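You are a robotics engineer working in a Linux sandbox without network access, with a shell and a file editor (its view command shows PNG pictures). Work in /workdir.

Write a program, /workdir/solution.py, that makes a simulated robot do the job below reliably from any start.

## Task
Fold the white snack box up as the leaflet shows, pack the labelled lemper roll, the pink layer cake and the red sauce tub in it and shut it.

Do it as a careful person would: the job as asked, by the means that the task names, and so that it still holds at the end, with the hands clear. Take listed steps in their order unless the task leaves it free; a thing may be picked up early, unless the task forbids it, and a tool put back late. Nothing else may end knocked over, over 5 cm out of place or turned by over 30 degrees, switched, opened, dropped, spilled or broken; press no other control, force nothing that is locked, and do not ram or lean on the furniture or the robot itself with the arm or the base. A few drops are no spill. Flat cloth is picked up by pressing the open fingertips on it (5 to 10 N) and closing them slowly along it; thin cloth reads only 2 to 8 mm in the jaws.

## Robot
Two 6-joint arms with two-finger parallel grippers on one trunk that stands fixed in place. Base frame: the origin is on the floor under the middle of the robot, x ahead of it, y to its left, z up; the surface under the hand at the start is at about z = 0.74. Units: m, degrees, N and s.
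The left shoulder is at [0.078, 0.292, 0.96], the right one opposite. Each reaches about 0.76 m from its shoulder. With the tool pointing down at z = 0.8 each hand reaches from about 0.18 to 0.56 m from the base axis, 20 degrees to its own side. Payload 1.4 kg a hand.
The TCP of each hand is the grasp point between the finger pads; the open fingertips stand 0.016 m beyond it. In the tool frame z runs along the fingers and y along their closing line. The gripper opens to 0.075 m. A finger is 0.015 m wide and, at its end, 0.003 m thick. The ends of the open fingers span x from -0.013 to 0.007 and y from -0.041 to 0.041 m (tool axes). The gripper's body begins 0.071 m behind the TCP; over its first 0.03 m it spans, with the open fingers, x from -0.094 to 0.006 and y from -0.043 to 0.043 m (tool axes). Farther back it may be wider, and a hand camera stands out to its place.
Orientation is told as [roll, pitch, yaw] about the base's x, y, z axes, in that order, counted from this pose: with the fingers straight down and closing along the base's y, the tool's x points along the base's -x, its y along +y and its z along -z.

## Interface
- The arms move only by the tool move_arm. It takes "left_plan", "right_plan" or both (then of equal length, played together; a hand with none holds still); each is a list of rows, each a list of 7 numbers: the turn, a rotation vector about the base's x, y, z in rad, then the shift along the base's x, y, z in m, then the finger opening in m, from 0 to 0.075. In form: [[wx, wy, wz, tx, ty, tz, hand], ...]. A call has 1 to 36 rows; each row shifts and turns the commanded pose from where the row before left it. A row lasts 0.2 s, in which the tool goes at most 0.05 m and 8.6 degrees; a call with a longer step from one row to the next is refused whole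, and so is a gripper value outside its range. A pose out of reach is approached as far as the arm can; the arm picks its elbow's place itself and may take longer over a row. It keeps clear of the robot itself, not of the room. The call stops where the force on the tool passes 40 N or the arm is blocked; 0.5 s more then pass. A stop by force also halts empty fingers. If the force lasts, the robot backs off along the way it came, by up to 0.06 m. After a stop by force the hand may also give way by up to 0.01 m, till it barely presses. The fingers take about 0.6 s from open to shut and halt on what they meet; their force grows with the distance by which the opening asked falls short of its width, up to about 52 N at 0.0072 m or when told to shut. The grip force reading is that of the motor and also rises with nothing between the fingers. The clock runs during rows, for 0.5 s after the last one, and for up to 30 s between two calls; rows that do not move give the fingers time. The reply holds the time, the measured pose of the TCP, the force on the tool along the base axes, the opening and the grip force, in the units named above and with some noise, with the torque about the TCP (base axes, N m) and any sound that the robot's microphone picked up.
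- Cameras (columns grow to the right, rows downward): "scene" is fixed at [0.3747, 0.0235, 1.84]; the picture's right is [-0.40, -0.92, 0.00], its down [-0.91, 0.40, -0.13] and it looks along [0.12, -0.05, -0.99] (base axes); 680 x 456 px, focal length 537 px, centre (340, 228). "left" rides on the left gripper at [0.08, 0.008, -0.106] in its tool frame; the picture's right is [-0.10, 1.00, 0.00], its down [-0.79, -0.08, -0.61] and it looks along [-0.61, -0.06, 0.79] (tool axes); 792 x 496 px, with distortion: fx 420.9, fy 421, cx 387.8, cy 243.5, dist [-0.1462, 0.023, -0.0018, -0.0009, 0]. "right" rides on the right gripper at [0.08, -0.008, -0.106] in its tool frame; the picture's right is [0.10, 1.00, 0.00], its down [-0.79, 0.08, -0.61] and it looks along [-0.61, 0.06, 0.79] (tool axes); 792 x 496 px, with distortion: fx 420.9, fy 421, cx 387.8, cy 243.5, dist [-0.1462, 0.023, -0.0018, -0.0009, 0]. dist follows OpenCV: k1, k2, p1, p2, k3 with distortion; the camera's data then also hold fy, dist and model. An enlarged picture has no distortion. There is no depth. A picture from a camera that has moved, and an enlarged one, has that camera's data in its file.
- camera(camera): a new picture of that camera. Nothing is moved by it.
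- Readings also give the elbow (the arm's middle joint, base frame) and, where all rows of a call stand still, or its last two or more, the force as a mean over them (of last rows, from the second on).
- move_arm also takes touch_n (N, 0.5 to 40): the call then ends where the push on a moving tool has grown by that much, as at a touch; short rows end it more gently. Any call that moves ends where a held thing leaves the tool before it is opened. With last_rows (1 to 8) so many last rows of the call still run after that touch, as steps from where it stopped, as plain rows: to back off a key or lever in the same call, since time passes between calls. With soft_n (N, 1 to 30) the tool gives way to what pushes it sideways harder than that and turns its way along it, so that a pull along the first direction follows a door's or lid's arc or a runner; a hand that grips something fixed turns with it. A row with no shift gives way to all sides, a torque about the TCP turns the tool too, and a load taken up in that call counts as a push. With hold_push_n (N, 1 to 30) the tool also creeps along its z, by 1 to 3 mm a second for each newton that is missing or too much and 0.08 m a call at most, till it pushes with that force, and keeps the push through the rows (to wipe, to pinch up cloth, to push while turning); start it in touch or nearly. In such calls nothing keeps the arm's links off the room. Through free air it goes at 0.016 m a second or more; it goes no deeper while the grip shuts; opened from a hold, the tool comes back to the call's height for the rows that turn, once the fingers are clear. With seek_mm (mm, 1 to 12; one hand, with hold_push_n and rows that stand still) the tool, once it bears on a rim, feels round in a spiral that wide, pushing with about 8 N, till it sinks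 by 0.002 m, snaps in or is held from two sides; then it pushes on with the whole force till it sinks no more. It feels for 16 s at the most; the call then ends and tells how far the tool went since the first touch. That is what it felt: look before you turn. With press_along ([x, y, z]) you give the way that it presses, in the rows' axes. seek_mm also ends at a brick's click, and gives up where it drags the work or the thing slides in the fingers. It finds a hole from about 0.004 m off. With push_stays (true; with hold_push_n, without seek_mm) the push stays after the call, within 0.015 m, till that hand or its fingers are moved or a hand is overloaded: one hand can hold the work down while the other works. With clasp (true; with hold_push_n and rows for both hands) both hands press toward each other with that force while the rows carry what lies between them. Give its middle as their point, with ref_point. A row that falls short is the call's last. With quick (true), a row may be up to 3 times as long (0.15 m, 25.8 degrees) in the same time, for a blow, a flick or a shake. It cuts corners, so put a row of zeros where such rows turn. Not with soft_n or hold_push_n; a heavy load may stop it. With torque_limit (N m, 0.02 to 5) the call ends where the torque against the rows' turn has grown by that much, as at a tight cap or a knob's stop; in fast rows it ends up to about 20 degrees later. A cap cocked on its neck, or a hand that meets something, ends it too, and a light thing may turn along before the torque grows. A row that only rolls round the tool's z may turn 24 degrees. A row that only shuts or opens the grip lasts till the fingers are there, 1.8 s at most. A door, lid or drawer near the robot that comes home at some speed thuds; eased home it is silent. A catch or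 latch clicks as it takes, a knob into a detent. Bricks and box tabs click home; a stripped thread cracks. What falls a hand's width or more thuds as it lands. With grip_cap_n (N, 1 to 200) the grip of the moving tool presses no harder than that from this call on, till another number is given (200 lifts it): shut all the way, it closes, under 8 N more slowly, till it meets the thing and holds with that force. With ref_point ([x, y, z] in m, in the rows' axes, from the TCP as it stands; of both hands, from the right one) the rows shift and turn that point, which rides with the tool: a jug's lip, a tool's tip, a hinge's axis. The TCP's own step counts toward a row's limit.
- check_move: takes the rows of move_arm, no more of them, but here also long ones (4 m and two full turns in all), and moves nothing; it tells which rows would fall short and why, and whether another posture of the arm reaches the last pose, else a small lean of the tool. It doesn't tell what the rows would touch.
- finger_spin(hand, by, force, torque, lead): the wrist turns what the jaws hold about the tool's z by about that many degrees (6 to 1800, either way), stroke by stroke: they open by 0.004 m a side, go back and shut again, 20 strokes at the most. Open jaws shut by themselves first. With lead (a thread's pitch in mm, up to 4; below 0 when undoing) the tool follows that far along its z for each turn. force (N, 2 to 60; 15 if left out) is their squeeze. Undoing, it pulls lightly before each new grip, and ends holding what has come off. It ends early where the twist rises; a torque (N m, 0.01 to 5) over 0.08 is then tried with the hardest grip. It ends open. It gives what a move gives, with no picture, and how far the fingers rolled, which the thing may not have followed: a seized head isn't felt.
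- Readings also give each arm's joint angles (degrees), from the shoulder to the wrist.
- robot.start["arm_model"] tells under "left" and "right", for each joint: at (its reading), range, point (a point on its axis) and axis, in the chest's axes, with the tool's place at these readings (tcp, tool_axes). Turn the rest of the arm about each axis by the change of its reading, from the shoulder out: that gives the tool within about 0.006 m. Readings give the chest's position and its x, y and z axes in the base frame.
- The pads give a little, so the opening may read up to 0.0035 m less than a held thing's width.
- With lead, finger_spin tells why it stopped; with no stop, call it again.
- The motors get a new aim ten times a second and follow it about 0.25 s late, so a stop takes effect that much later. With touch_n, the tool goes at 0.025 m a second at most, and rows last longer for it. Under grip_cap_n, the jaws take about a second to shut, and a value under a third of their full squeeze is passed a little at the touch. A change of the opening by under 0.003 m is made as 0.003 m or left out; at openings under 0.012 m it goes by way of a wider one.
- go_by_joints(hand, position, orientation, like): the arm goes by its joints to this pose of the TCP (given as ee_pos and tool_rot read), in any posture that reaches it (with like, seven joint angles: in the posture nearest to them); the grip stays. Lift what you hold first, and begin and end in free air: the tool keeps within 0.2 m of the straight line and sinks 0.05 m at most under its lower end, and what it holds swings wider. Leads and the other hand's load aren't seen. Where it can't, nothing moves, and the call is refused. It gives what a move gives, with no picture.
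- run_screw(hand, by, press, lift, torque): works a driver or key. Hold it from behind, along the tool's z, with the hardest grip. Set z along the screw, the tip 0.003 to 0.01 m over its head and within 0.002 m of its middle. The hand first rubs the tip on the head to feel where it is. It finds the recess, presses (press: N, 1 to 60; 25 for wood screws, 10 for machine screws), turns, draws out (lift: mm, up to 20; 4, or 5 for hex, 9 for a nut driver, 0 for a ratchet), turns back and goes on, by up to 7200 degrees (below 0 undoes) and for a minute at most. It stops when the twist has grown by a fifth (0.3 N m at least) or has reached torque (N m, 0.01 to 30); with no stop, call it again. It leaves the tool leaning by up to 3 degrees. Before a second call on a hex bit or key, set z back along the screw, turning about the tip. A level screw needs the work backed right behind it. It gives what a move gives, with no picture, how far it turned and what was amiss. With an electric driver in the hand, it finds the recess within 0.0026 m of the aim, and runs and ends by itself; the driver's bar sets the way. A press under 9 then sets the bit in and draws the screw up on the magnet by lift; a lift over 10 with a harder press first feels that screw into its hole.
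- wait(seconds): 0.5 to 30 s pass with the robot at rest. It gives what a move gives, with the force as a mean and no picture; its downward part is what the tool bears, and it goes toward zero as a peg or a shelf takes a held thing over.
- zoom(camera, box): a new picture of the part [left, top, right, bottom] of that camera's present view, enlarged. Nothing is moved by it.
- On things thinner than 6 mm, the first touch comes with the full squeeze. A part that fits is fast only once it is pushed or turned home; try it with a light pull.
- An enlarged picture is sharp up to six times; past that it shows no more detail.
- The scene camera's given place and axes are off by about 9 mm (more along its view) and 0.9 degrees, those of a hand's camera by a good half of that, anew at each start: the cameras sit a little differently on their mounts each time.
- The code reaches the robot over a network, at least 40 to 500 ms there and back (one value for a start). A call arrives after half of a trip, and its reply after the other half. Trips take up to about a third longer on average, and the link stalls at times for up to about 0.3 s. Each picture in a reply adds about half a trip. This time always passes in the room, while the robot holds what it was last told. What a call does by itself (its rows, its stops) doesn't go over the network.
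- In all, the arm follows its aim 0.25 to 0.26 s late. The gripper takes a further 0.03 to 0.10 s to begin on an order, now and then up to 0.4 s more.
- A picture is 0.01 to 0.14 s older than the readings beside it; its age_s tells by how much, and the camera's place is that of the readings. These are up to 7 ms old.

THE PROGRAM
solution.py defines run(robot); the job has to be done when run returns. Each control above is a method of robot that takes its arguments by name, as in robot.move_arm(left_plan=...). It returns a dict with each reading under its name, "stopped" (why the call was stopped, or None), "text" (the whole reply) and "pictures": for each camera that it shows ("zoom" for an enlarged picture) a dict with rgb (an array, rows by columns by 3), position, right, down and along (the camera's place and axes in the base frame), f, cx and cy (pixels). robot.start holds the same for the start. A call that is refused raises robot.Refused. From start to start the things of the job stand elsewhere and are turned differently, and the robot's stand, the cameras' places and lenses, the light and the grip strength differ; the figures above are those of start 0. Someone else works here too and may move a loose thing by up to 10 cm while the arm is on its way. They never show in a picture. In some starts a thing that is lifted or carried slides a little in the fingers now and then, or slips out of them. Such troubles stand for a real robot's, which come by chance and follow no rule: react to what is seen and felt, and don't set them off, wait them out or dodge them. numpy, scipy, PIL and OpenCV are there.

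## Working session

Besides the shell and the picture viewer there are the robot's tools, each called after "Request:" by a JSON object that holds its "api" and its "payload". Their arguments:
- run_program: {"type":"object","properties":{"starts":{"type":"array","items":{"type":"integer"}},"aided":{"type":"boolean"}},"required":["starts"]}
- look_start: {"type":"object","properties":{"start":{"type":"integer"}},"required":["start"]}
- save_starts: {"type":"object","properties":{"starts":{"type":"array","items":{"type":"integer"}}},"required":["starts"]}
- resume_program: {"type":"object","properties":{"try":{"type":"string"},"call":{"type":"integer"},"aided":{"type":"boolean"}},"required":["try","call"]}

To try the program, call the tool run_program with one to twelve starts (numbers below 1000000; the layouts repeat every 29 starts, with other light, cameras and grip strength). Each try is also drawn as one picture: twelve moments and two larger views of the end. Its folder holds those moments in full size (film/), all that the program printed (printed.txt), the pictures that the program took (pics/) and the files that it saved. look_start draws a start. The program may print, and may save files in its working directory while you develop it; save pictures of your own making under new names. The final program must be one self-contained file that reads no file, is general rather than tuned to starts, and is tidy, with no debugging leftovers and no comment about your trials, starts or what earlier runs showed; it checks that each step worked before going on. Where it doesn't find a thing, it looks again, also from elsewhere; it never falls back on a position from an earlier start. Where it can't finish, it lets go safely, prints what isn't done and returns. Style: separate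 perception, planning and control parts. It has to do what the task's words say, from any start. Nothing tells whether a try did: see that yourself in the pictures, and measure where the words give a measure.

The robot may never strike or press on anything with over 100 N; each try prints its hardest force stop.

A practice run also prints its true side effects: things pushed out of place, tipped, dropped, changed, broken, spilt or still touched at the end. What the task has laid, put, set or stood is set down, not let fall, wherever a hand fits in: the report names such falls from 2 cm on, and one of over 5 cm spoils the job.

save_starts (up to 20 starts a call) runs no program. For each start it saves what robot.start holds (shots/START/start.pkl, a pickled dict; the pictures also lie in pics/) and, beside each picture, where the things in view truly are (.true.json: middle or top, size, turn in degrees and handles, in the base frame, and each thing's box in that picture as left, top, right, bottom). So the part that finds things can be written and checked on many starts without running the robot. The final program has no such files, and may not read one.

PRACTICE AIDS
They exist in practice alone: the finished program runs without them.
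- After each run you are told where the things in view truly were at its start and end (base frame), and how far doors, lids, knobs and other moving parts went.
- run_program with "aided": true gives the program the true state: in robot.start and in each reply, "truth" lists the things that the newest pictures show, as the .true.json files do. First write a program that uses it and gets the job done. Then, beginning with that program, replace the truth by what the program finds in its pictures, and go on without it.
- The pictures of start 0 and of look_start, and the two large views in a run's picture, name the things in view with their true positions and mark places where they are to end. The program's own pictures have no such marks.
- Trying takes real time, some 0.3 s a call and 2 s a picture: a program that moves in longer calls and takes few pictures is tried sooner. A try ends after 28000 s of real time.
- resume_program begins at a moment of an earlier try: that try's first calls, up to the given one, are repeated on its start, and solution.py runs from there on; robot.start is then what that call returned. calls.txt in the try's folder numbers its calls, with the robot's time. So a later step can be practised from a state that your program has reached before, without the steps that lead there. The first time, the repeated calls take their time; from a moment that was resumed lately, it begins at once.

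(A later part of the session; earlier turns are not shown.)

```bash
cd /workdir; cat src/d_plan.py | head -330
```

```text
# ----------------------------------------------------------------------------
# Planning: poses, reach and clearance
# ----------------------------------------------------------------------------
class Setback(Exception):
    """A step that didn't go as planned; it may be tried again."""


OPEN = 0.075
HAND_AT = {-1: 'left', 1: 'right'}
TIP = vec(-1.5, 0, 16) * MM
PLATE = vec(12, 0, -66) * MM


class Aim:
    """A pose for a hand: the tool point `offset` lies at `point` and pushes with `force` and `moment`."""

    def __init__(self, point, axes, opening, offset=TIP, force=0 * Z, moment=0 * Z):
        self.point, self.axes, self.opening = point, axes, opening
        self.offset, self.force, self.moment = offset, force, moment

    def but(self, **changes):
        return Aim(**{**vars(self), **changes})

    def shifted(self, shift):
        return self.but(point=self.point + shift)

    def turned(self, centre, axis, degrees):
        R = turn(axis, degrees)
        return self.but(point=centre + R @ (self.point - centre), axes=R @ self.axes)

    def relaxed(self):
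        return self.but(force=0 * Z, moment=0 * Z)

    def withdrawn(self, distance):
        return self.relaxed().shifted(-distance * self.axes[:, 2])

    def towards(self, other, share):
        mixed = {k: v + share * (vars(other)[k] - v) for k, v in vars(self).items()}
        return Aim(**{**mixed, 'axes': exp_rot(share * log_rot(other.axes @ self.axes.T)) @ self.axes})

    def joints(self, hand):
        return inverse(hand, self.point - self.axes @ self.offset, self.axes)

    def torques(self, hand, q):
        return jacobian(hand, q).T @ np.r_[self.force, self.moment + np.cross(self.axes @ self.offset, self.force)]

    def command(self, hand, q):
        """The joint angles to ask for, so that the soft joints stand at q and give the force."""
        if not (self.force.any() or self.moment.any()):
            return q
        return q + self.torques(hand, q) * (1 / JOINT_STIFFNESS + JOINT_GIVE)


def aim_of(hand, q, opening):
    p, R = forward(hand, q)
    return Aim(p + R @ TIP, R, opening)


def pad(opening, side):
    """The end of one finger's pad in the tool frame; side is the sign of that finger's y."""
    return TIP + Y * side * opening / 2


def pointing(heading, lean):
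    """The direction that is `lean` degrees from straight down toward a level heading."""
    return unit(heading) * sind(lean) - Z * cosd(lean)


def reach_margin(hand, aims):
    """The least joint margin over some aims and over the commands that their forces take."""
    margins = []
    for aim in aims:
        q = aim.joints(hand)
        margins += [joint_margin(q)] + ([] if q is None else [joint_margin(aim.command(hand, q))])
    return min(margins)


def drawn_in(hand, aim):
    """An aim and its stand-ins ever nearer to the shoulder, for a pose at the end of the arm's reach."""
    return (aim.shifted(-back * outward(hand, aim.point)) for back in np.arange(0, 0.025, 0.003))


def trunk_margin(hand, q, opening):
    """How far the hand and wrist stay ahead of the space that the robot keeps for its own trunk."""
    corners = np.vstack(robot_pieces(hand, q, opening)[:-2])
    return np.min(corners[corners[:, 2] < 1.03, 0], initial=1.0) - 0.18


def feasible(hand, aims, obstacles=None, clearance=0.003):
    if reach_margin(hand, aims) < 5:
        return False
    poses = [(aim, aim.joints(hand)) for aim in aims]
    return (all(trunk_margin(hand, aim.command(hand, q), aim.opening) > 0.015 for aim, q in poses) and
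            (obstacles is None
             or all(room(hand, q, aim.opening, obstacles, clearance) >= clearance for aim, q in poses)))


def gap(pieces, points, beyond=0.06):
    """How near convex pieces come to points; anything farther than `beyond` counts as that far."""
    least = beyond
    for corners in pieces:
        near = points[((points > corners.min(0) - least) & (points < corners.max(0) + least)).all(1)]
        if len(near):
            planes = ConvexHull(corners).equations
            least = min(least, (near @ planes[:, :3].T + planes[:, 3]).max(1).min())
    return least


def rest_aim(hand):
    return Aim(vec(0.27, 0.40 * SIDE[hand], 0.93), TOOL_DOWN, OPEN)


def raised_aim(hand):
    """Here an arm is clear of the sight of a scene camera that stands low at its side."""
    return aim_of(hand, np.radians([15, -20, 90, 60, 90, 0]), OPEN)


def lookout_aim(hand):
    return Aim(vec(0.34, 0.15 * SIDE[hand], 0.95), tool_frame(pointing(X, 10), x=turn(Z, 20 * SIDE[hand]) @ -X), OPEN)


def room(hand, q, opening, obstacles, beyond=0.06):
    """How far an arm stays from the table and from some points."""
    pieces = robot_pieces(hand, q, opening)
    return min(gap(pieces, obstacles, beyond), np.vstack(pieces)[:, 2].min() - TABLE)


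def outward(hand, point):
    return unit(level(point - SHOULDER[hand]))


def plan_travel(hand, start, goal, obstacles, wanted=0.02):
    """The aims of a way through free air: the first one that keeps clear, else the clearest."""
    def raised(aim, height):
        options = [aim.shifted(height * Z - back * outward(hand, aim.point))
                   for back in (0, 0.04, 0.08, 0.12)]
        return [a for a in options if reach_margin(hand, [a]) > 3][:1]

    def clearance(way):
        joints = [aim.joints(hand) for aim in [start] + way]
        opening = max(start.opening, goal.opening)
        ends = [room(hand, q, opening, obstacles) for q in (joints[0], joints[-1])]
        least = wanted
        for a, b in zip(joints, joints[1:]):
            for share in np.linspace(0, 1, 2 + int(abs(b - a).max() / 0.12))[1:]:
                q = a + (b - a) * share
                allowed = [end + 0.03 * abs(q - e).max() - 0.003 for end, e in zip(ends, (joints[0], joints[-1]))]
                least = min(least, room(hand, q, opening, obstacles) + wanted - min(wanted, *allowed))
        return least

    start, goal = (next((a for a in drawn_in(hand, aim.relaxed()) if reach_margin(hand, [a]) > 0), None)
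                   for aim in (start, goal))
    if start is None or goal is None:
        raise Setback('a pose is out of reach of the %s hand' % hand)
    ways = [[]] + [raised(start, a) * (a > 0) + middle + raised(goal, b) * (b > 0)
                   for middle in ([], [rest_aim(hand)])
                   for a, b in ((0, 0.06), (0.06, 0), (0.06, 0.06), (0, 0.14), (0.14, 0), (0.14, 0.14), (0.24, 0.24))]
    best = (-np.inf, [])
    for way in ways:
        best = max(best, (clearance(way + [goal]), way + [goal]), key=lambda pair: pair[0])
        if best[0] >= wanted:
            break
    return best[1]


def plan_survey(hand, carton):
    """Poses from which a hand's camera sees the flat blank, as unlike each other as may be."""
    s = SIDE[hand]
    middle = vec(np.clip(carton.centre[0], 0.40, 0.46), s * np.clip(s * carton.centre[1], -0.08, 0.2), TABLE)
    aims = [Aim(middle + vec(dx, dy * s, z), tool_frame(pointing(heading, lean), x=turn(Z, roll * s) @ -X), OPEN)
            for dx, dy, z, heading, lean, roll in ((-0.07, 0.04, 0.12, X, 0, 0), (-0.02, 0.10, 0.09, -s * Y, 20, -60),
                                                   (-0.02, 0.02, 0.07, X, 25, 20),
                                                   (-0.04, -0.02, 0.08, -s * Y, 15, -10),
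                                                   (0.0, 0.12, 0.10, -s * Y, 5, -100))]
    return [aim for aim in aims if feasible(hand, [aim])]


# ----------------------------------------------------------------------------
# Planning: strokes that fold the card
# ----------------------------------------------------------------------------
WORK_PLACE = Carton((0.43, 0.0), 270)


class Bench:
    """The places at which the box is worked on. On side 1 the flat blank has its lid to the robot's right;
    side -1 is the mirror image. `setback` brings the unfolded box nearer to the robot."""

    def __init__(self, side, setback):
        self.side = side
        self.flat = self.place(0.45 - setback, 0.0, 180)
        self.tipped = self.place(0.47 - min(setback, 0.025), 0.15, 148).lying_on('back')
        self.level = self.place(0.44 - min(setback, 0.055), 0.03, 160)
        self.turned = self.place(0.44 - min(setback, 0.02), 0.05, 243)

    def place(self, x, y, yaw):
        return Carton((x, y * self.side), 90 + self.side * (yaw - 90))


def back_wall_hold(carton, side):
    """The open fingertips keep the back wall flat on the table."""
    heading = turn(Z, 7 * side) @ -carton.axes[:, 1]
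    return Aim(carton.at(30 * side, 88, 3), tool_frame(pointing(heading, 20), x=heading), OPEN, force=-20 * Z)


def plan_raising(carton, side, squeeze):
    """The end of one pad bears on the front wall's cut edge and raises the base by friction. An edge that is
    off the table already is taken farther up the pad."""
    push, opening, start = carton.axes[:, 1], 0.03, max(carton.bends['back'], 0)
    axes = tool_frame(pointing(push, 15), x=side * carton.axes[:, 0])
    offset = front_pad(carton, axes, opening) - min(2 * start, 4) * MM * Z
    aims = []
    for t in np.linspace(start, 62, 9):
        tipped = carton.lying_on('back').bent({'back': t})
        lift = np.interp(t, (start, start + 14, 45, 60), (0, 2.2, 2.15, 1.9))
        force = vec(0, np.interp(t, (30, 60), (squeeze, squeeze - 2)), lift)
        aims.append(Aim(tipped.on('front', 35 * side, -126, 0), axes, opening, offset,
                        tipped.frames()['base'][0] @ force))
    return aims


def front_grip(carton, side, y=-74, opening=0.0, tilt=0.0):
    """The hand that raised the base has the front wall, beside the notch."""
    return pinch(carton, 'front', -40 * side, y, 25 * side, side, opening, tilt)


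def plan_leading(side, start, end, count, press, pivot=61.5):
    """The hand on the front wall leads the box from one state to another and presses its line y = pivot down."""
    aims = []
    for share in np.linspace(0, 1, count + 1)[1:]:
        carton = start.towards(end, share)
        aim = front_grip(carton, side)
        aims.append(aim.but(force=-press * Z, moment=np.cross(carton.at(0, pivot) - aim.point, -press * Z)))
    return aims


def plan_overfolding(carton, bench):
    """The base is slid aside and laid far over toward the lid, for a wall springs back by almost half. Pressed down
    before it is upright, it would give at the front wall's crease instead."""
    start, upright, end = (bench.tipped.bent({'back': angle}) for angle in (50, 89, 148))
    return (plan_leading(bench.side, carton.bent({'back': 45}), start, 3, 0)
            + plan_leading(bench.side, start, upright, 3, 0) + plan_leading(bench.side, upright, end, 4, 5))


def plan_front_wall(bench):
    """The base comes down on the table again, and the front wall is bent past upright."""
    side, level = bench.side, bench.level.lying_on('back').bent({'back': 45})
    halfway = bench.tipped.towards(level, 0.45).bent({'back': 85})
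    return (plan_leading(side, bench.tipped.bent({'back': 148}), halfway, 3, 0.5)
            + plan_leading(side, halfway, level, 2, 0)
            + plan_leading(side, bench.level, bench.level.bent({'front': 45}), 1, 4, 40)
            + plan_leading(side, bench.level.bent({'front': 45}), bench.level.bent({'front': 118}), 4, 3, 40))


def plan_turning(bench):
    upright = {'front': 90}
    return (plan_leading(bench.side, bench.level.bent({'front': 118}), bench.level.bent(upright), 2, 2, 0)
            + plan_leading(bench.side, bench.level.bent(upright), bench.turned.bent(upright), 6, 0.5, -61.5))


def plan_counter(hold, aims, grip_of_table=0.15):
    """The holding hand's aims: it takes that part of the other hand's level force which the table doesn't."""
    out = []
    for aim in aims:
        size = np.linalg.norm(level(aim.force)) + 1e-9
        out.append(hold.but(force=hold.force - level(aim.force) * max(1 + grip_of_table * hold.force[2] / size, 0)))
    return out


def pinch(carton, name, x, y, slant, camera, opening=0.0, tilt=0.0):
    """Fingertips on a panel's point (x, y), pointing at its crease, slanted in its plane and tilted out of it."""
    R, panel = carton.frames()[name][0], PANELS[name]
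    side = X if panel.away[1] else Y
    along = R @ turn(panel.axis, tilt) @ (-panel.away * cosd(slant) - side * sind(slant))
    return Aim(carton.on(name, x, y), tool_frame(along, x=camera * (R @ side)), opening)


def leaning(carton, side, inward, forward, roll=0.0):
    """Tool axes for a hand that comes from one side and from the front; unrolled, its camera is at the front."""
    along = carton.axes @ vec(-side * np.tan(np.radians(inward)), np.tan(np.radians(forward)), -1)
    return tool_frame(along, x=carton.axes @ vec(side * sind(roll), -cosd(roll), 0))


FINGER_RIBS = np.vstack([np.linspace(FINGER[0][i], FINGER[0][j], 38) for i, j in ((0, 4), (2, 5), (1, 6), (3, 7))]) * MM


def touch(carton, name, x, y, axes, force, opening=0.0, offset=TIP):
    """The finger that `offset` is on, or both, push on a panel's outer face, with the tip over its point (x, y)."""
    R, t = carton.frames()[name]
    aim = Aim(carton.on(name, x, y, 0), axes, opening, offset, force * R[:, 2])
    ribs = np.vstack([(FINGER_RIBS + Y * opening / 2) * vec(1, s, 1) for s in (1, -1) if s * offset[1] >= 0])
    ribs = ((ribs - offset) @ axes.T + aim.point - t) @ R / MM
    hull = PANELS[name].hull.astype(np.float32)
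    depth = max([0] + [z for u, v, z in ribs if cv2.pointPolygonTest(hull, (float(u), float(v)), False) >= 0])
    return aim.shifted(-depth * MM * R[:, 2])


def front_pad(carton, axes, opening):
    return pad(opening, -np.sign(axes[:, 1] @ carton.axes[:, 1]))


def with_run_out(aims, before, after, back):
    """A stroke with a way in, a second's rest at its end and a way out."""
    end = aims[-1].relaxed()
    way_out = [end, end.shifted(after), end.shifted(after).withdrawn(back)]
    return [aims[0].relaxed().shifted(before)] + aims + aims[-1:] * 5 + way_out


def plan_front_ear(carton, side):
    """An ear springs back by almost half, so it is pushed round till it lies on its wall."""
    ear, back = ('front ear', side), carton.axes[:, 1]
    aims = [touch(carton.bent({ear: t}), ear, side * 127, -89.5, leaning(carton, side, 30, 15), 3.3)
            for t in (0, 30, 60, 90, 120, 150, 174)]
    return with_run_out(aims, -0.012 * back, 0.01 * back, 0.08)


def plan_back_ear(carton, side):
    """The back wall is not held: it follows the finger forward and then backward."""
    ear, back = ('back ear', side), carton.axes[:, 1]
    stations = ((0, carton.bends['back'], 46, 28), (20, 85, 46, 30), (55, 88, 44, 34), (90, 85, 40, 40),
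                (120, 78, 37, 40), (145, 70, 34, 41), (170, 62, 32, 42))
    aims = [touch(carton.bent({ear: t, 'back': wall}), ear, side * 133, 83.5,
                  leaning(carton, side, inward, forward, -21), 2.8)
            for t, wall, inward, forward in stations]
    return with_run_out(aims, 0.008 * back, -0.01 * back, 0.08)


def plan_righting(carton, side):
    """A push from behind on the lid's wing sets the back wall upright."""
```

```bash
cd /workdir; sed -n 330,760p src/d_plan.py
```

```text
    """A push from behind on the lid's wing sets the back wall upright."""
    aims = [touch(carton.bent({'back': t}), ('wing', side), side * 122, 178, leaning(carton, side, 55, 22, -20), force)
            for t, force in ((43, 0), (56, 0.4), (70, 0.7), (82, 1.0), (92, 1.5))]
    out = side * carton.axes[:, 0]
    way_out = [aims[3].relaxed()] + [aims[2].relaxed().shifted(d * out) for d in (0.02, 0.05)]
    return [aims[0].shifted(0.05 * out)] + aims + way_out


def plan_side_wall(carton, side):
    """The leading finger, hooked under the free edge, raises the outer wall and lays the inner wall over level."""
    stations = ((14, 0, 48, 8, 48, 0, 1.0, 0.8), (25, 0, 47, 10, 45, 0, 1.9, 1.2), (42, 0, 43, 15, 42, 0, 1.9, 0.6),
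                (65, 0, 35, 22, 42, 0, 1.9, 0), (90, 0, 22, 28, 44, 0, 2.5, 0), (90, 30, 12, 31, 46, 0, 4.5, 0),
                (90, 60, 5, 31, 44, 0.036, 4.5, -0.5), (90, 88, 0, 31, 40, 0.072, 4.5, -1.2))
    aims, inner = [], ('inner', side)
    for outer, rim, inward, forward, reach, opening, push, drag in stations:
        bent = carton.bent({('outer', side): outer, ('rim', side): rim, inner: 0})
        axes = leaning(carton, side, inward, forward)
        leading = pad(opening, -side * np.sign(axes[:, 1] @ carton.axes[:, 0]))
        aim = touch(bent, inner, side * (170 + reach), 5, axes, push, opening, leading)
        aims.append(aim.but(force=aim.force - drag * side * bent.frames()[inner][0][:, 0]))
    return aims


def flat_wall_patch(carton, side):
    """The part of the table that a side wall covers only while it lies flat."""
    return np.array([carton.at(side * x, y) for x in (160, 220) for y in (-45, 45)])


def plan_regaining(carton, side):
    """A wall that has sprung back stays curled: the lower finger rights it, and the upper one comes down on it."""
    aims, inward = [], -side * carton.axes[:, 0]
    stations = ((205, 22, 55, 30, 0.072, 0, 0), (150, 22, 55, 35, 0.072, 0.7, 0), (120, 28, 52, 40, 0.072, 2, 0),
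                (101, 40, 45, 40, 0.072, 3, 0), (101, 48, 22, 36, 0.062, 2.5, 2), (101, 52, 0, 31, 0.055, 1.5, 4))
    for x, z, lean, forward, opening, push, press in stations:
        axes = leaning(carton, side, lean, forward)
        lower = pad(opening, -np.sign(axes[:, 1] @ inward))
        aims.append(Aim(carton.at(side * x, 5, z), axes, opening, lower, push * inward - press * Z))
    return aims


def plan_tuck(carton, side):
    """One finger takes the inner wall down while the other keeps the outer wall upright. The fingers close before
    they move inward, or the inner one would slip over the free edge."""
    inward = -side * carton.axes[:, 0]
    stations = ((84, 5, 55, 31, 0.072, 4, 0.3), (84, 5, 55, 31, 0.056, 4, 0.3), (75, 12, 45, 35, 0.054, 4, 1.2),
                (75, 22, 34, 40, 0.051, 2.5, 1.2), (75, 36, 25, 44, 0.048, 1.5, 1.2),
                (86, 38, 25, 44, 0.028, 0.5, 1.2), (93, 38, 25, 44, 0.016, 0, 0.8))
    return [Aim(carton.at(side * x, y, z), leaning(carton, side, 0, lean), opening, force=push * inward - press * Z)
            for x, y, z, lean, opening, press, push in stations]


def side_hold(carton, side, opening, press):
    """The fingers are astride a side wall and the plate between them bears on its top."""
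    return Aim(carton.at(side * 95, -29, 68), leaning(carton, side, 0, 44), opening, PLATE, -press * Z)


def box_hold(carton, side):
    """How a hand keeps the box down: by the front wall, clear of the ear, or by its side's finished wall."""
    if carton.bends['front ear', side] < 45:
        return pinch(carton, 'front', side * 65, -72, side * 30, side).but(force=-8 * Z)
    if not carton.walled(side):
        return pinch(carton, 'front', side * 52, -94, side * 37, side).but(force=-8 * Z)
    if not carton.near(WORK_PLACE, 0.03, 9):
        return pinch(carton, 'front', side * 30, -98, side * 25, side).but(force=-8 * Z)
    return Aim(carton.at(side * 95, -12, 51), leaning(carton, side, 0, 56), 0.0, force=-10 * Z)


def carried(aim, start, end, panel):
    """The aim that goes along with a panel from one state of the carton to another."""
    (R0, t0), (R1, t1) = start.frames()[panel], end.frames()[panel]
    return aim.but(point=R1 @ R0.T @ (aim.point - t0) + t1, axes=R1 @ R0.T @ aim.axes)


def plan_squaring(carton, side):
    """The holding hand slides the box to its place and sets the front wall upright."""
    end = Carton(WORK_PLACE.centre, WORK_PLACE.yaw, {**carton.bends, 'front': 90})
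    hold = box_hold(carton, side)
    aims = [carried(hold, carton, carton.towards(end, share), 'front') for share in (0.33, 0.66, 1)]
    return [aim.but(force=-0.5 * Z) for aim in aims] + aims[-1:]


def plan_bracing(hold, aims):
    """The holding hand's aims: it takes most of the other hand's level force."""
    forces = [-0.8 * level(aim.force) for aim in aims]
    return [hold.but(force=hold.force + f, moment=hold.moment + np.cross(level(aim.point - hold.point), f))
            for aim, f in zip(aims, forces)]


def plan_flap(carton, side):
    """The pinched flap is turned by a couple that leaves the lid's crease unloaded; then the upper finger goes on."""
    def grip(angle):
        return pinch(carton.bent({'flap': angle}), 'flap', side * 45, 288, side * 48, side)

    crease, couple = carton.on('lid', side * 45, 246), 0.28
    force = -couple / 0.1195 * carton.normal('lid')
    aims = [aim.but(force=force, moment=couple * carton.axes[:, 0] + np.cross(crease - aim.point, force))
            for aim in map(grip, (22, 40, 58, 76))]
    for t, pitch, opening, back, down in ((76, 76, 0.0, 1.3, 5.2), (80, 74, 0.012, 1.4, 5.4), (92, 70, 0.03, 1.9, 5.4),
                                          (108, 66, 0.03, 2.6, 5.2)):
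        axes = grip(pitch).axes
        aims.append(Aim(carton.bent({'flap': t, 'lid': 6}).on('flap', side * 45, 288, 0), axes, opening,
                        pad(opening, np.sign(axes[2, 1])), carton.axes @ vec(0, back, -down)))
    return aims


def plan_wing(carton, side, peak):
    """The front finger takes the wing round, low down, where that hardly bends the lid, and with the force `peak` where
    the crease resists most; then wing and lid are squeezed together, briefly if the wing has been round before.
    Gives the push, the squeeze and the way out."""
    wing, axes = ('wing', side), leaning(carton, side, 52, 0, -90)
    stations = ((0, 2.5, 0.064), (15, 5, 0.064), (28, peak, 0.064), (32, peak, 0.064), (45, peak - 0.5, 0.064),
                (60, peak - 1.2, 0.064), (90, 5, 0.064), (115, 4.8, 0.06), (138, 4.8, 0.04))
    aims = [touch(carton.bent({wing: t}), wing, side * 129, 175, axes, push, opening, front_pad(carton, axes, opening))
            for t, push, opening in stations]
    shut = Aim(carton.on('lid', side * 52, 173, 3), axes, 0.0)
    leave = [aims[-1].relaxed(), aims[-2].relaxed(), aims[-3].withdrawn(0.01), aims[-3].withdrawn(0.06)]
    if carton.bends[wing] > 60:
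        return [aims[-4].relaxed()] + aims[-3:], [shut] * 5, leave
    return [aims[0].relaxed().shifted(0.018 * carton.axes[:, 1])] + aims, [shut] * 10, leave


FORK = 0.037
WING_PASSES = 86.5  # a wing that is bent less than this comes down on the top of the side wall


def plan_fork_entry(carton, side, lead):
    """The front fingertip takes the flap down, square to it, and follows the lid as that gives and comes back;
    the other comes to lie behind the lid. A forward force of `lead` makes up for the joints' friction."""
    axes, aims, rest = leaning(carton, side, 55, 0, 90), [], carton.bends['flap']
    for share, opening, ahead in ((0, 0.068, 0.5), (0.25, 0.068, 1), (0.5, 0.066, 1), (0.75, 0.06, 0.5), (1, 0.052, 0)):
        angle, push = rest + share * (114 - rest), 0.3 + 5.5 * share
        bent = carton.bent({'flap': angle,
                            'lid': carton.bends['lid'] + push * (46 + 119.5 * cosd(angle)) / 22 + 3 * share})
        corner = front_pad(carton, axes, opening) + 6.5 * MM * X
        aims.append(Aim(bent.on('flap', side * 25, 291, 0), axes, opening, corner,
                        push * bent.normal('flap') - ahead * lead * carton.axes[:, 1]))
    return [aims[0].relaxed().shifted(-0.02 * carton.normal('flap'))] + aims


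def lid_fork(carton, side, angle):
    """The fingertips are astride the flap's crease, and press so steeply that the table's friction holds the box."""
    bent = carton.bent({'lid': angle, 'flap': np.interp(angle, (20, 62), (127, 117))})
    axes = leaning(carton, side, np.interp(angle, (5, 60), (52, 32)), np.interp(angle, (5, 60), (0, 22)), 90)
    across = -np.sign(axes[:, 1] @ carton.axes[:, 1]) * axes[:, 1] * FORK / 2
    faces = np.array([bent.normal('lid'), bent.normal('flap'), carton.axes[:, 0]])
    touched = [bent.on('lid', 0, 246, 0) + across, bent.on('flap', 0, 246, 0) - across, carton.at(side * 25, 0)]
    middle = np.linalg.solve(faces, (faces * touched).sum(1))
    push = carton.axes @ pointing(-Y, np.interp(angle, (0, 12, 65), (0, 10, 4)))
    lever = np.cross(middle - bent.on('lid', 0, 126.5), push) @ carton.axes[:, 0]
    force = np.interp(angle - carton.bends['lid'], (0, 12), (4.0, 0.28 / max(lever, 0.05)))
    return Aim(middle, axes, FORK, vec(5, 0, 16) * MM, force * push)


def plan_shutting(carton, side, start):
    """The front finger lets the flap go and passes over the front wall; the rear one presses the lid home."""
    aims = []
    for t, forward, opening, press in ((start + 3, 6, 0.05, 3.0), (max(start + 6, 82), 2, 0.064, 3.5),
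                                       (91, 2, 0.064, 8)):
        axes = leaning(carton, side, 32, forward, 90)
        rear = (front_pad(carton, axes, opening) + 6.5 * MM * X) * vec(1, -1, 1)
        aims.append(Aim(carton.bent({'lid': t}).on('lid', side * 25, 210, 0), axes, opening, rear, -press * Z))
    return aims


def side_lookout(carton, side):
    """From here the hand's camera sees the lid from its end, against the table."""
    return Aim(carton.at(side * 170, 0, 130), leaning(carton, side, 15, 0, 90), OPEN)


# ----------------------------------------------------------------------------
# Planning: sliding the flat blank
# ----------------------------------------------------------------------------
FOLLOWS = 0.75  # the share of the fingertips' way that the blank goes along with
SLIDE_SPOTS = [(sx * x, y) for sx in (1, -1)
               for x, y in ((20, -95), (60, -102), (60, -35), (60, 35), (60, 95), (62, 152), (62, 218),
                            (10, 230), (45, 275), (130, -35), (130, 35), (205, -30), (205, 30), (114, 195))]


def blank_insets():
    """How far each point of the flat blank lies inside its outline; the base's middle is at (320, 320)."""
    mask = np.zeros((640, 640), np.uint8)
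    for panel in PANELS.values():
        cv2.fillConvexPoly(mask, (panel.hull[:, ::-1] + 320).round().astype(np.int32), 1)
    return cv2.distanceTransform(cv2.morphologyEx(mask, cv2.MORPH_CLOSE, round_kernel(2)), cv2.DIST_L2, 5)


BLANK_INSETS = blank_insets()


def stays_on_blank(point, start, led):
    """Whether a fingertip is still on the blank, which lags behind the place that it is led to."""
    places = [start.towards(led, share).local(point)[:2] for share in (FOLLOWS - 0.15, 1)]
    return all(BLANK_INSETS[tuple(np.clip(place + 320, 0, 639).astype(int))] > 10 for place in places)


def plan_slide_way(carton, goal, tabletop):
    """The places through which the blank goes to its goal, clear of what stands behind it."""
    count = int(max(abs(wrap(goal.yaw - carton.yaw)) / 8, np.linalg.norm(goal.centre - carton.centre) / 0.03)) + 1
    way = [carton.towards(goal, k / count) for k in range(1, count + 1)]
    return [carton] + [Carton(c.centre - tabletop.overrun(c) * X, c.yaw) for c in way]


def pressing_aims(hand, way, spot):
    """Shut fingertips press on a spot of the blank and pull it along against the table's friction."""
    points, aims = [carton.at(*spot, 3) for carton in way], []
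    for before, point in zip(points[:1] + points, points):
        out = outward(hand, point)
        lean = np.interp((point - SHOULDER[hand]) @ out, (0.25, 0.42, 0.62), (-12, 0, 35))
        pull = (point - before) / max(np.linalg.norm(point - before), 0.005)
        aims.append(Aim(point, tool_frame(pointing(out, lean), x=-out), 0.0, force=2.3 * pull - 6 * Z))
    return aims


def slide_stroke(hand, way, spot, tabletop):
    """The pressing aims, for as far along the way as the hand can keep to the spot."""
    aims = pressing_aims(hand, way, spot)
    good = [tabletop.inset(a.point) > 0.02 and stays_on_blank(a.point, way[0], led)
            and feasible(hand, [a, a.withdrawn(0.03)])
            for a, led in zip(aims, way)]
    return aims[:(good + [False]).index(False)]


def plan_slide(way, tabletop):
    """Both hands' aims for the longest stroke along the way; they must be far apart to turn the blank."""
    options = {hand: [slide_stroke(hand, way, spot, tabletop) for spot in SLIDE_SPOTS] for hand in HANDS}
    pairs = []
    for left in options['left']:
        for right in options['right']:
            spans = [a.point - b.point for a, b in zip(left, right)]
            count = ([np.linalg.norm(span) > 0.2 and span[1] > 0.14 for span in spans] + [False]).index(False)
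            if count > 1:
                pairs.append((count, min(min(span[1] for span in spans[:count]), 0.3), left[:count], right[:count]))
    for _, _, left, right in sorted(pairs, key=lambda pair: pair[:2], reverse=True):
        if all(gap(robot_pieces('left', a.joints('left'), 0),
                   piece_points(robot_pieces('right', b.joints('right'), 0))) > 0.04
               for a, b in zip(left, right)):
            return {'left': left, 'right': right}
    return None


def plan_drag(way, tabletop):
    """One hand's aims for drawing the blank along a way without a turn, from as near to its middle as may be."""
    for spot in sorted(SLIDE_SPOTS, key=lambda spot: np.hypot(spot[0], spot[1] - 60)):
        hand, aims = max(((hand, slide_stroke(hand, way, spot, tabletop)) for hand in HANDS),
                         key=lambda pair: len(pair[1]))
        if len(aims) > min(2, len(way) - 1):
            return {hand: aims[:6]}
    raise Setback('no hand can get at the blank')


def swept_points(carton, bench, tabletop):
    """Where the box and the hands will come near the table while it is brought to the bench and folded."""
    walls = {'front': 90, 'back': 60}
    legs = ((bench.flat.lying_on('back').bent({'back': 45}), bench.tipped.bent({'back': 60})),
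            (bench.tipped.bent({'back': 60}), bench.tipped.bent({'back': 138})),
            (bench.level.bent(walls), bench.turned.bent(walls)), (bench.turned.bent(walls), WORK_PLACE.bent(walls)))
    states = plan_slide_way(carton, bench.flat, tabletop) + [a.towards(b, t) for a, b in legs
                                                             for t in np.linspace(0, 1, 7)]
    points = [carton_points(state) for state in states]
    for side, hand in HAND_AT.items():
        under = plan_side_wall(WORK_PLACE.bent(walls), side)[0]
        for aim in plan_back_ear(WORK_PLACE.bent(walls), side)[:3] + [under, under.shifted(-0.035 * side * Y)]:
            points.append(piece_points(robot_pieces(hand, aim.joints(hand), aim.opening)[:8]))
    points = np.vstack(points)
    return points[points[:, 2] < TABLE + 0.042]


# ----------------------------------------------------------------------------
# Planning: moving the snacks
# ----------------------------------------------------------------------------
GRASP = vec(-2, 0, 8) * MM
HOVER = 0.065
# Ways into the box that leave room for the hand: x, y, the hand's heading from the box's y, its lean and its tilt.
SLOTS = {'lemper roll': ((-24, 24, 2, 38, 0), (-24, 22, 1, 34, 0)),
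         'layer cake': ((-24, -20, 0, 21, 0), (-24, -19, 0, 25, 0)),
         'sauce tub': ((49, 6, -19, 31, -3), (48, 4, 100, 7, -13))}


class Grip:
    """How a hand has a snack: its heading from the snack's length, its lean that way, its tilt across it,
    and how far it stays short of the snack's middle."""

    def __init__(self, hand, heading, lean, tilt=0.0, short=0.0):
        self.hand, self.heading, self.lean, self.tilt, self.short = hand, heading, lean, tilt, short

    def by_ends(self, snack):
        return not snack.round and abs(sind(self.heading)) > 0.75

    def width(self, snack):
        return snack.size[int(self.by_ends(snack))]

    def aim(self, snack, spare):
        """The aim on a snack, with the fingers `spare` wider than it."""
        ahead = turn(Z, snack.yaw + self.heading) @ Y
        axes = turn(ahead, self.tilt) @ tool_frame(pointing(ahead, self.lean), x=-ahead)
        height = 0.0165 + 0.03 * abs(sind(self.tilt))
        return Aim(snack.foot + height * Z - self.short * ahead, axes,
                   float(np.clip(self.width(snack) + spare, 0, OPEN)), GRASP)

    def shut(self, snack):
        """Soft food gives most along its length; taken by its ends, it is squeezed by a set amount at the most."""
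        return self.aim(snack, -0.005 if self.by_ends(snack) else -OPEN)

    def bite(self, snack):
        """How far the higher fingertip comes down the snack's side."""
        aim = self.aim(snack, 0)
        tips = [aim.point + aim.axes @ (pad(aim.opening, side) - aim.offset) for side in (1, -1)]
        return snack.foot[2] + snack.size[2] - max(tip[2] for tip in tips)

    def held(self, snack, aim):
        """The snack as it lies in a hand that is at an aim."""
        moved = snack.at(snack.foot, bearing(-aim.axes[:, 0]) - 90 - self.heading)
        return moved.at(moved.foot + aim.point - self.shut(moved).point, moved.yaw)

    def approach(self, snack):
        aim = self.aim(snack, 0.036)
        return [aim.withdrawn(d) for d in (HOVER, HOVER / 2, 0)]

    def carry(self, stations):
        """Aims through places of the snack; the wrist turns the way that its range allows."""
        def roll(snack):
            return wrap(snack.yaw + self.heading + 90 - bearing(snack.foot - SHOULDER[self.hand]))

        aims = []
        for a, b in zip(stations, stations[1:]):
            count = 1 + int(max(np.linalg.norm(b.foot - a.foot) / 0.045, abs(roll(b) - roll(a)) / 25))
            for share in np.linspace(0, 1, count + 1)[1:]:
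                foot = a.foot + share * (b.foot - a.foot)
                yaw = roll(a) + share * (roll(b) - roll(a)) + bearing(foot - SHOULDER[self.hand]) - 90 - self.heading
                aims.append((a.at(foot, yaw), self.shut(a.at(foot, yaw))))
        return aims

    def can_carry(self, stations, obstacles):
        carried = self.carry(stations)
        return (feasible(self.hand, [aim for _, aim in carried], obstacles, 0.001) and
                all(gap([snack.placed(snack.body)], obstacles, 0.004) >= 0.004 for snack, _ in carried[:-1]))

    def passes(self, stations, points, berth):
        """Whether the arm keeps a berth from some points on its way through the stations."""
        return all(gap(robot_pieces(self.hand, aim.joints(self.hand), aim.opening), points, berth) >= berth
                   for _, aim in self.carry(stations))


def lifted(snack, height):
    return snack.at(vec(*snack.foot[:2], TABLE + height), snack.yaw)


def hands_for(snack):
    return sorted(HANDS, key=lambda hand: np.linalg.norm(snack.foot - SHOULDER[hand]))


def packing_grips(snack, obstacles):
    """The grips on a snack that will also fit into the box, each with its slot."""
    for hand in hands_for(snack):
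        for slot in SLOTS[snack.name]:
            handy = bearing(outward(hand, snack.foot)) - 90 - snack.yaw
            for heading in ([handy + d for d in (0, 30, -30, 60, -60, 90, -90)] if snack.round else (90, 270)):
                grip = Grip(hand, heading, *slot[3:])
                if feasible(hand, grip.approach(snack), obstacles):
                    yield grip, slot[:3]


def surely_packable(snack, obstacles):
    """Whether there is a grip for packing a snack even if it comes to stand a little off its place."""
    return all(any(packing_grips(snack.at(snack.foot + shift * X, snack.yaw + twist), obstacles))
               for shift, twist in ((-0.008, 4), (-0.008, -4), (0.008, 0)))


def plan_packing(snack, carton, obstacles, skip=0):
    """A grip and the snack's stations: low to the box, up, over its wall and down into the snack's slot."""
    for grip, (x, y, heading) in islice(packing_grips(snack, obstacles), skip, None):
        yaw = carton.yaw + heading - grip.heading
        over, within, slot = (snack.at(carton.at(x, y - back, z), yaw) for back, z in ((20, 0), (8, 40), (0, 3)))
        asides = [snack.at(carton.at(-x * SIDE[grip.hand], y), yaw) for x, y in ((165, -25), (200, -35))] + [snack]
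        for berth, high, aside, low in product((0.025, 0.012), (0.1, 0.082), asides, (0.015, 0.048)):
            stations = [snack, lifted(snack, low), lifted(aside, low), lifted(aside, high),
                        lifted(over, high), within, slot]
            if grip.can_carry(stations, obstacles) and grip.passes(stations[:4], carton_points(carton), berth):
                return grip, stations
    return None


def any_grips(snack, obstacles):
    """All grips that reach a snack: those by its ends and the squarest first."""
    headings = ([(h, 0) for h in range(0, 360, 30)] if snack.round else
                [(h + d, abs(d) / 8) for h in (90, 270) for d in (0, 12, -12)]
                + [(h + d, abs(d) / 15 + 6) for h in (0, 180) for d in (0, 15, -15, 30, -30)])
    postures = ([(lean, tilt, 0) for lean in (-30, -15, 0, 15, 28, 38, 46) for tilt in (0, 6, -6, 12, -12)]
                + [(49, 0, share) for share in (0, 0.5, 0.85)])
    grips = [(cost + abs(tilt) / 10 + abs(lean - 15) / 25 + 24 * share ** 2 + rank,
              Grip(hand, heading, lean, tilt, share * snack.size[int(abs(sind(heading)) < 0.75)] / 2))
             for rank, hand in enumerate(hands_for(snack)) for heading, cost in headings
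             for lean, tilt, share in postures]
    return (grip for _, grip in sorted(grips, key=lambda pair: pair[0])
            if grip.bite(snack) > 0.006 and feasible(grip.hand, grip.approach(snack), obstacles))


def crowding(feet, swept, others):
    """How far places fall short of leaving room for the work and for fingers between the snacks."""
    short = np.maximum(0.05 - cKDTree(swept[:, :2]).query(feet[..., :2])[0], 0)
    return short + sum(np.maximum(0.095 - np.linalg.norm(feet - other.foot, axis=-1), 0) for other in others)


def lowest_way(grip, snack, parked, obstacles):
    """Stations from one place to another: just off the bare table, but well above anything that lies on it."""
    for height, clearance in ((0.012, 0.02), (0.03, 0.02), (0.045, 0.004)):
        stations = [snack, lifted(snack, height), lifted(parked, height), parked]
        passage = np.vstack([station.placed(station.body) for station in stations[1:3]])
        if gap([passage], obstacles) >= clearance and grip.can_carry(stations, obstacles):
            return stations
    return None


def plan_parking(snack, others, swept, tabletop, obstacles, skip=0):
    """A grip and the stations that bring a snack to a free place, turned so that it can be packed from there."""
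    feet = MAP_POINTS[::4, ::4].reshape(-1, 3)
    known = tabletop.bare[tabletop.cells(feet)] | (np.linalg.norm(feet - snack.foot, axis=1) < 0.06)
    feet = feet[known & (tabletop.inset(feet) > 0.04) & (cKDTree(obstacles).query(feet)[0] > 0.045)]
    grips = list(islice(any_grips(snack, obstacles), 12 + 2 * skip))
    for grip in grips[2 * skip:] + grips[:2 * skip]:
        out = np.linalg.norm(level(feet - SHOULDER[grip.hand]), axis=1)
        cost = (20 * crowding(feet, swept, others) + 0.3 * np.linalg.norm(feet - snack.foot, axis=1)
                + 2 * np.maximum(abs(out - 0.42) - 0.12, 0)
                + 3 * np.maximum(0.07 - tabletop.inset(feet), 0) + 99 * (out > 0.61))
        for foot in feet[np.argsort(cost)[:40]]:
            for twist in (0, 30, -30, 60, -60):
                yaw = bearing(foot - SHOULDER[grip.hand]) + twist * SIDE[grip.hand] - 90
                for parked in (snack.at(foot, yaw + flip) for flip in ([-grip.heading] if snack.round else (90, 270))):
                    if feasible(grip.hand, grip.approach(parked), obstacles) and surely_packable(parked, obstacles):
                        stations = lowest_way(grip, snack, parked, obstacles)
                        if stations:
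```

```bash
cd /workdir; ls runs/126_start227 runs/126_start227/film | head -60; sed -n 195,222p runs/126_start227/calls.txt | cut -c1-220; cat dev/R.py
```

```text
runs/126_start227:
0.pkl
1.pkl
calls.txt
film
film.png
fit01.jpg
fit02.jpg
fit03.jpg
fit04.jpg
fit05.jpg
fit06.jpg
fit07.jpg
fit08.jpg
fit09.jpg
fit10.jpg
fit11.jpg
fit12.jpg
fit13.jpg
fit14.jpg
fit15.jpg
fit16.jpg
fit17.jpg
fit18.jpg
fit19.jpg
fit20.jpg
fit21.jpg
fit22.jpg
fit23.jpg
fit24.jpg
fit25.jpg
fit26.jpg
fit27.jpg
fit28.jpg
fit29.jpg
fit30.jpg
fit31.jpg
fit32.jpg
fit33.jpg
fit34.jpg
fit35.jpg
fit36.jpg
fit37.jpg
fit38.jpg
fit39.jpg
fit40.jpg
fit41.jpg
fit42.jpg
fit43.jpg
fit44.jpg
fit45.jpg
fit46.jpg
fit47.jpg
fit48.jpg
fit49.jpg
fit50.jpg
fit51.jpg
fit52.jpg
fit53.jpg
fit54.jpg
195 302.7 s move_arm
196 304.6 s move_arm
197 304.8 s camera
198 307.0 s move_arm
199 307.1 s camera
200 309.9 s move_arm
201 315.1 s move_arm
202 317.7 s wait
203 319.8 s move_arm
204 321.7 s move_arm
205 321.9 s camera
206 325.3 s move_arm
207 327.7 s move_arm
208 329.8 s move_arm
209 332.9 s move_arm
210 339.1 s move_arm
211 354.7 s wait
212 362.6 s move_arm
213 373.3 s wait
214 379.0 s move_arm
215 381.9 s move_arm
216 385.1 s move_arm
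217 385.2 s zoom
218 385.5 s zoom
219 386.1 s zoom
220 386.4 s camera
221 386.8 s zoom
222 387.1 s zoom
"""step runner with logging for the whole pipeline"""
import pickle,sys,time,os,traceback,contextlib,glob
from H import *
SN={'lemper roll':'labelled lemper roll','layer cake':'pink layer cake','sauce tub':'red sauce tub'}
class Run:
    def __init__(s,robot,mark=None):
        if mark:
            m=pickle.load(open('/workdir/runs/'+mark+'.pkl','rb')); s.spy=Spy(robot,m['n'],m['start'],m['true'],m['box']); s.spy.things=m['things']; s.J=m['J']
            s.J.arms.robot=s.J.eyes.robot=s.spy
        else:
            s.spy=Spy(robot); s.J=Job(s.spy)
        s.A,s.E,s.I=s.J.arms,s.J.estimate,s.J.eyes; s.last=dict(s.spy.true); s.k=0; s.said={}; s.hook()
    def hook(s):
        s.J.note=s.note
        def refine(view,*a,**k):
            f=Eyes.refine(s.I,view,*a,**k); s.k+=1
            g=f or s.E.fit_carton(view,s.E.robot_cover(view),s.E.x,a[0] if a else NEAR_SEARCH)
            print('[%d%s %s%s]'%(s.k,view.camera[0],g and '%.2f w%d'%(g.score,g.weight.sum()),'' if f else ' REJECTED'),end=''); Image.fromarray(draw_fit(view,g,s.E.robot_cover(view))).save('fit%02d.jpg'%s.k); return f
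        s.I.refine=refine
    def mark(s,name):
        J=s.J; J.arms.robot=J.eyes.robot=None; del J.note,s.I.refine
        pickle.dump(dict(n=s.spy.n,start=s.spy.start,true=s.spy.true,box=s.spy.box,things=s.spy.things,J=J),open('%s.pkl'%name,'wb'))
        J.arms.robot=J.eyes.robot=s.spy; s.hook(); print('MARK',name,'call',s.spy.n,'t=%.0f'%getattr(s.spy,'time',0))
    def note(s,text):
        C=s.E.carton()
        if text.startswith('setback'): print('!!',' < '.join('%s:%d'%(x.name,x.lineno) for x in traceback.extract_tb(sys.exc_info()[2])[:0:-1]))
        if text.startswith('measured'):
            k=eval(text[9:text.rindex(' ')]) if '(' in text else text.split()[1]; v=text.split()[-1]; text='measured %s %s true %s'%(tag(k),v[:4],s.spy.angles(k))
        if not text.startswith(('snacks','seen','gripped','set down','trouble','has force')): Lab.note(s,text)
        else:
            print('#%d %s'%(s.spy.n,text),end='')
            for n,k in s.J.loose.items():
                t=s.spy.things.get(SN[n]); key=(tuple(k.foot),t and tuple(t['centre'])); same=s.said.get(n)==key; s.said[n]=key
                if t and not same: print(' %s at %s err(%.0f,%.0f,%.0f) z%.0f tilt%s'%(n[-4:],(np.array(t['centre'][:2])*1e3).round().astype(int),*((k.foot-t['centre'])[:2]*1e3),0 if k.round else wrap(k.yaw-t['yaw'],180),(t['centre'][2]-TABLE-k.size[2]/2)*1e3,t.get('tilt')),end='')
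            print(' open',[round(s.A.opening(h)*1e3,1) for h in HANDS])
        if text=='looked':
            bad=['%s %.0f/%.0f'%(tag(k),C.bends[k],v) for k,v in s.spy.true.items() if abs(C.bends[k]-v)>5 and k in s.spy.seen]
            if bad: print('      est/true',', '.join(bad))
def main(robot,last=99,mark=None):
    """mark='075/13': go on after step 13 of run 075 at this start"""
    with open('log.txt','w',buffering=1) as f, contextlib.redirect_stdout(f):
        R=Run(robot,mark and mark.replace('/','_start%s/'%os.getcwd().split('start')[-1])); first=int(mark.split('/')[1])+1 if mark else 0; res='ok'
        for i,(name,step) in list(enumerate(job_steps(R.J)))[first:last+1]:
            print('==',i,name)
            try: R.J.persist(step); R.mark(i)
            except Exception as e:
                print('!!',' < '.join('%s:%d'%(x.name,x.lineno) for x in traceback.extract_tb(e.__traceback__)[:1:-1]),repr(e)); res='FAILED in %d %s at call %d: %r'%(i,name,R.spy.n,e); R.I.view('scene'); R.note('failed'); break
            if i==0: T=R.J.tabletop; print('side',R.J.bench.side); m=np.dstack([T.bare*90+(T.extent>0)*60,(T.extent>0)*100,T.covered*80]).astype(np.uint8); m[T.cells(T.fixtures)]=255; Image.fromarray(m[::-1,::-1]).save('map.png')
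        R.I.view('scene'); print('END',res,'|',R.spy.angles())
    print(res,'| setbacks',open('log.txt').read().count('setback:'),'|',R.spy.angles(*[k for k in ('lid','flap') if k in R.spy.true]))
```

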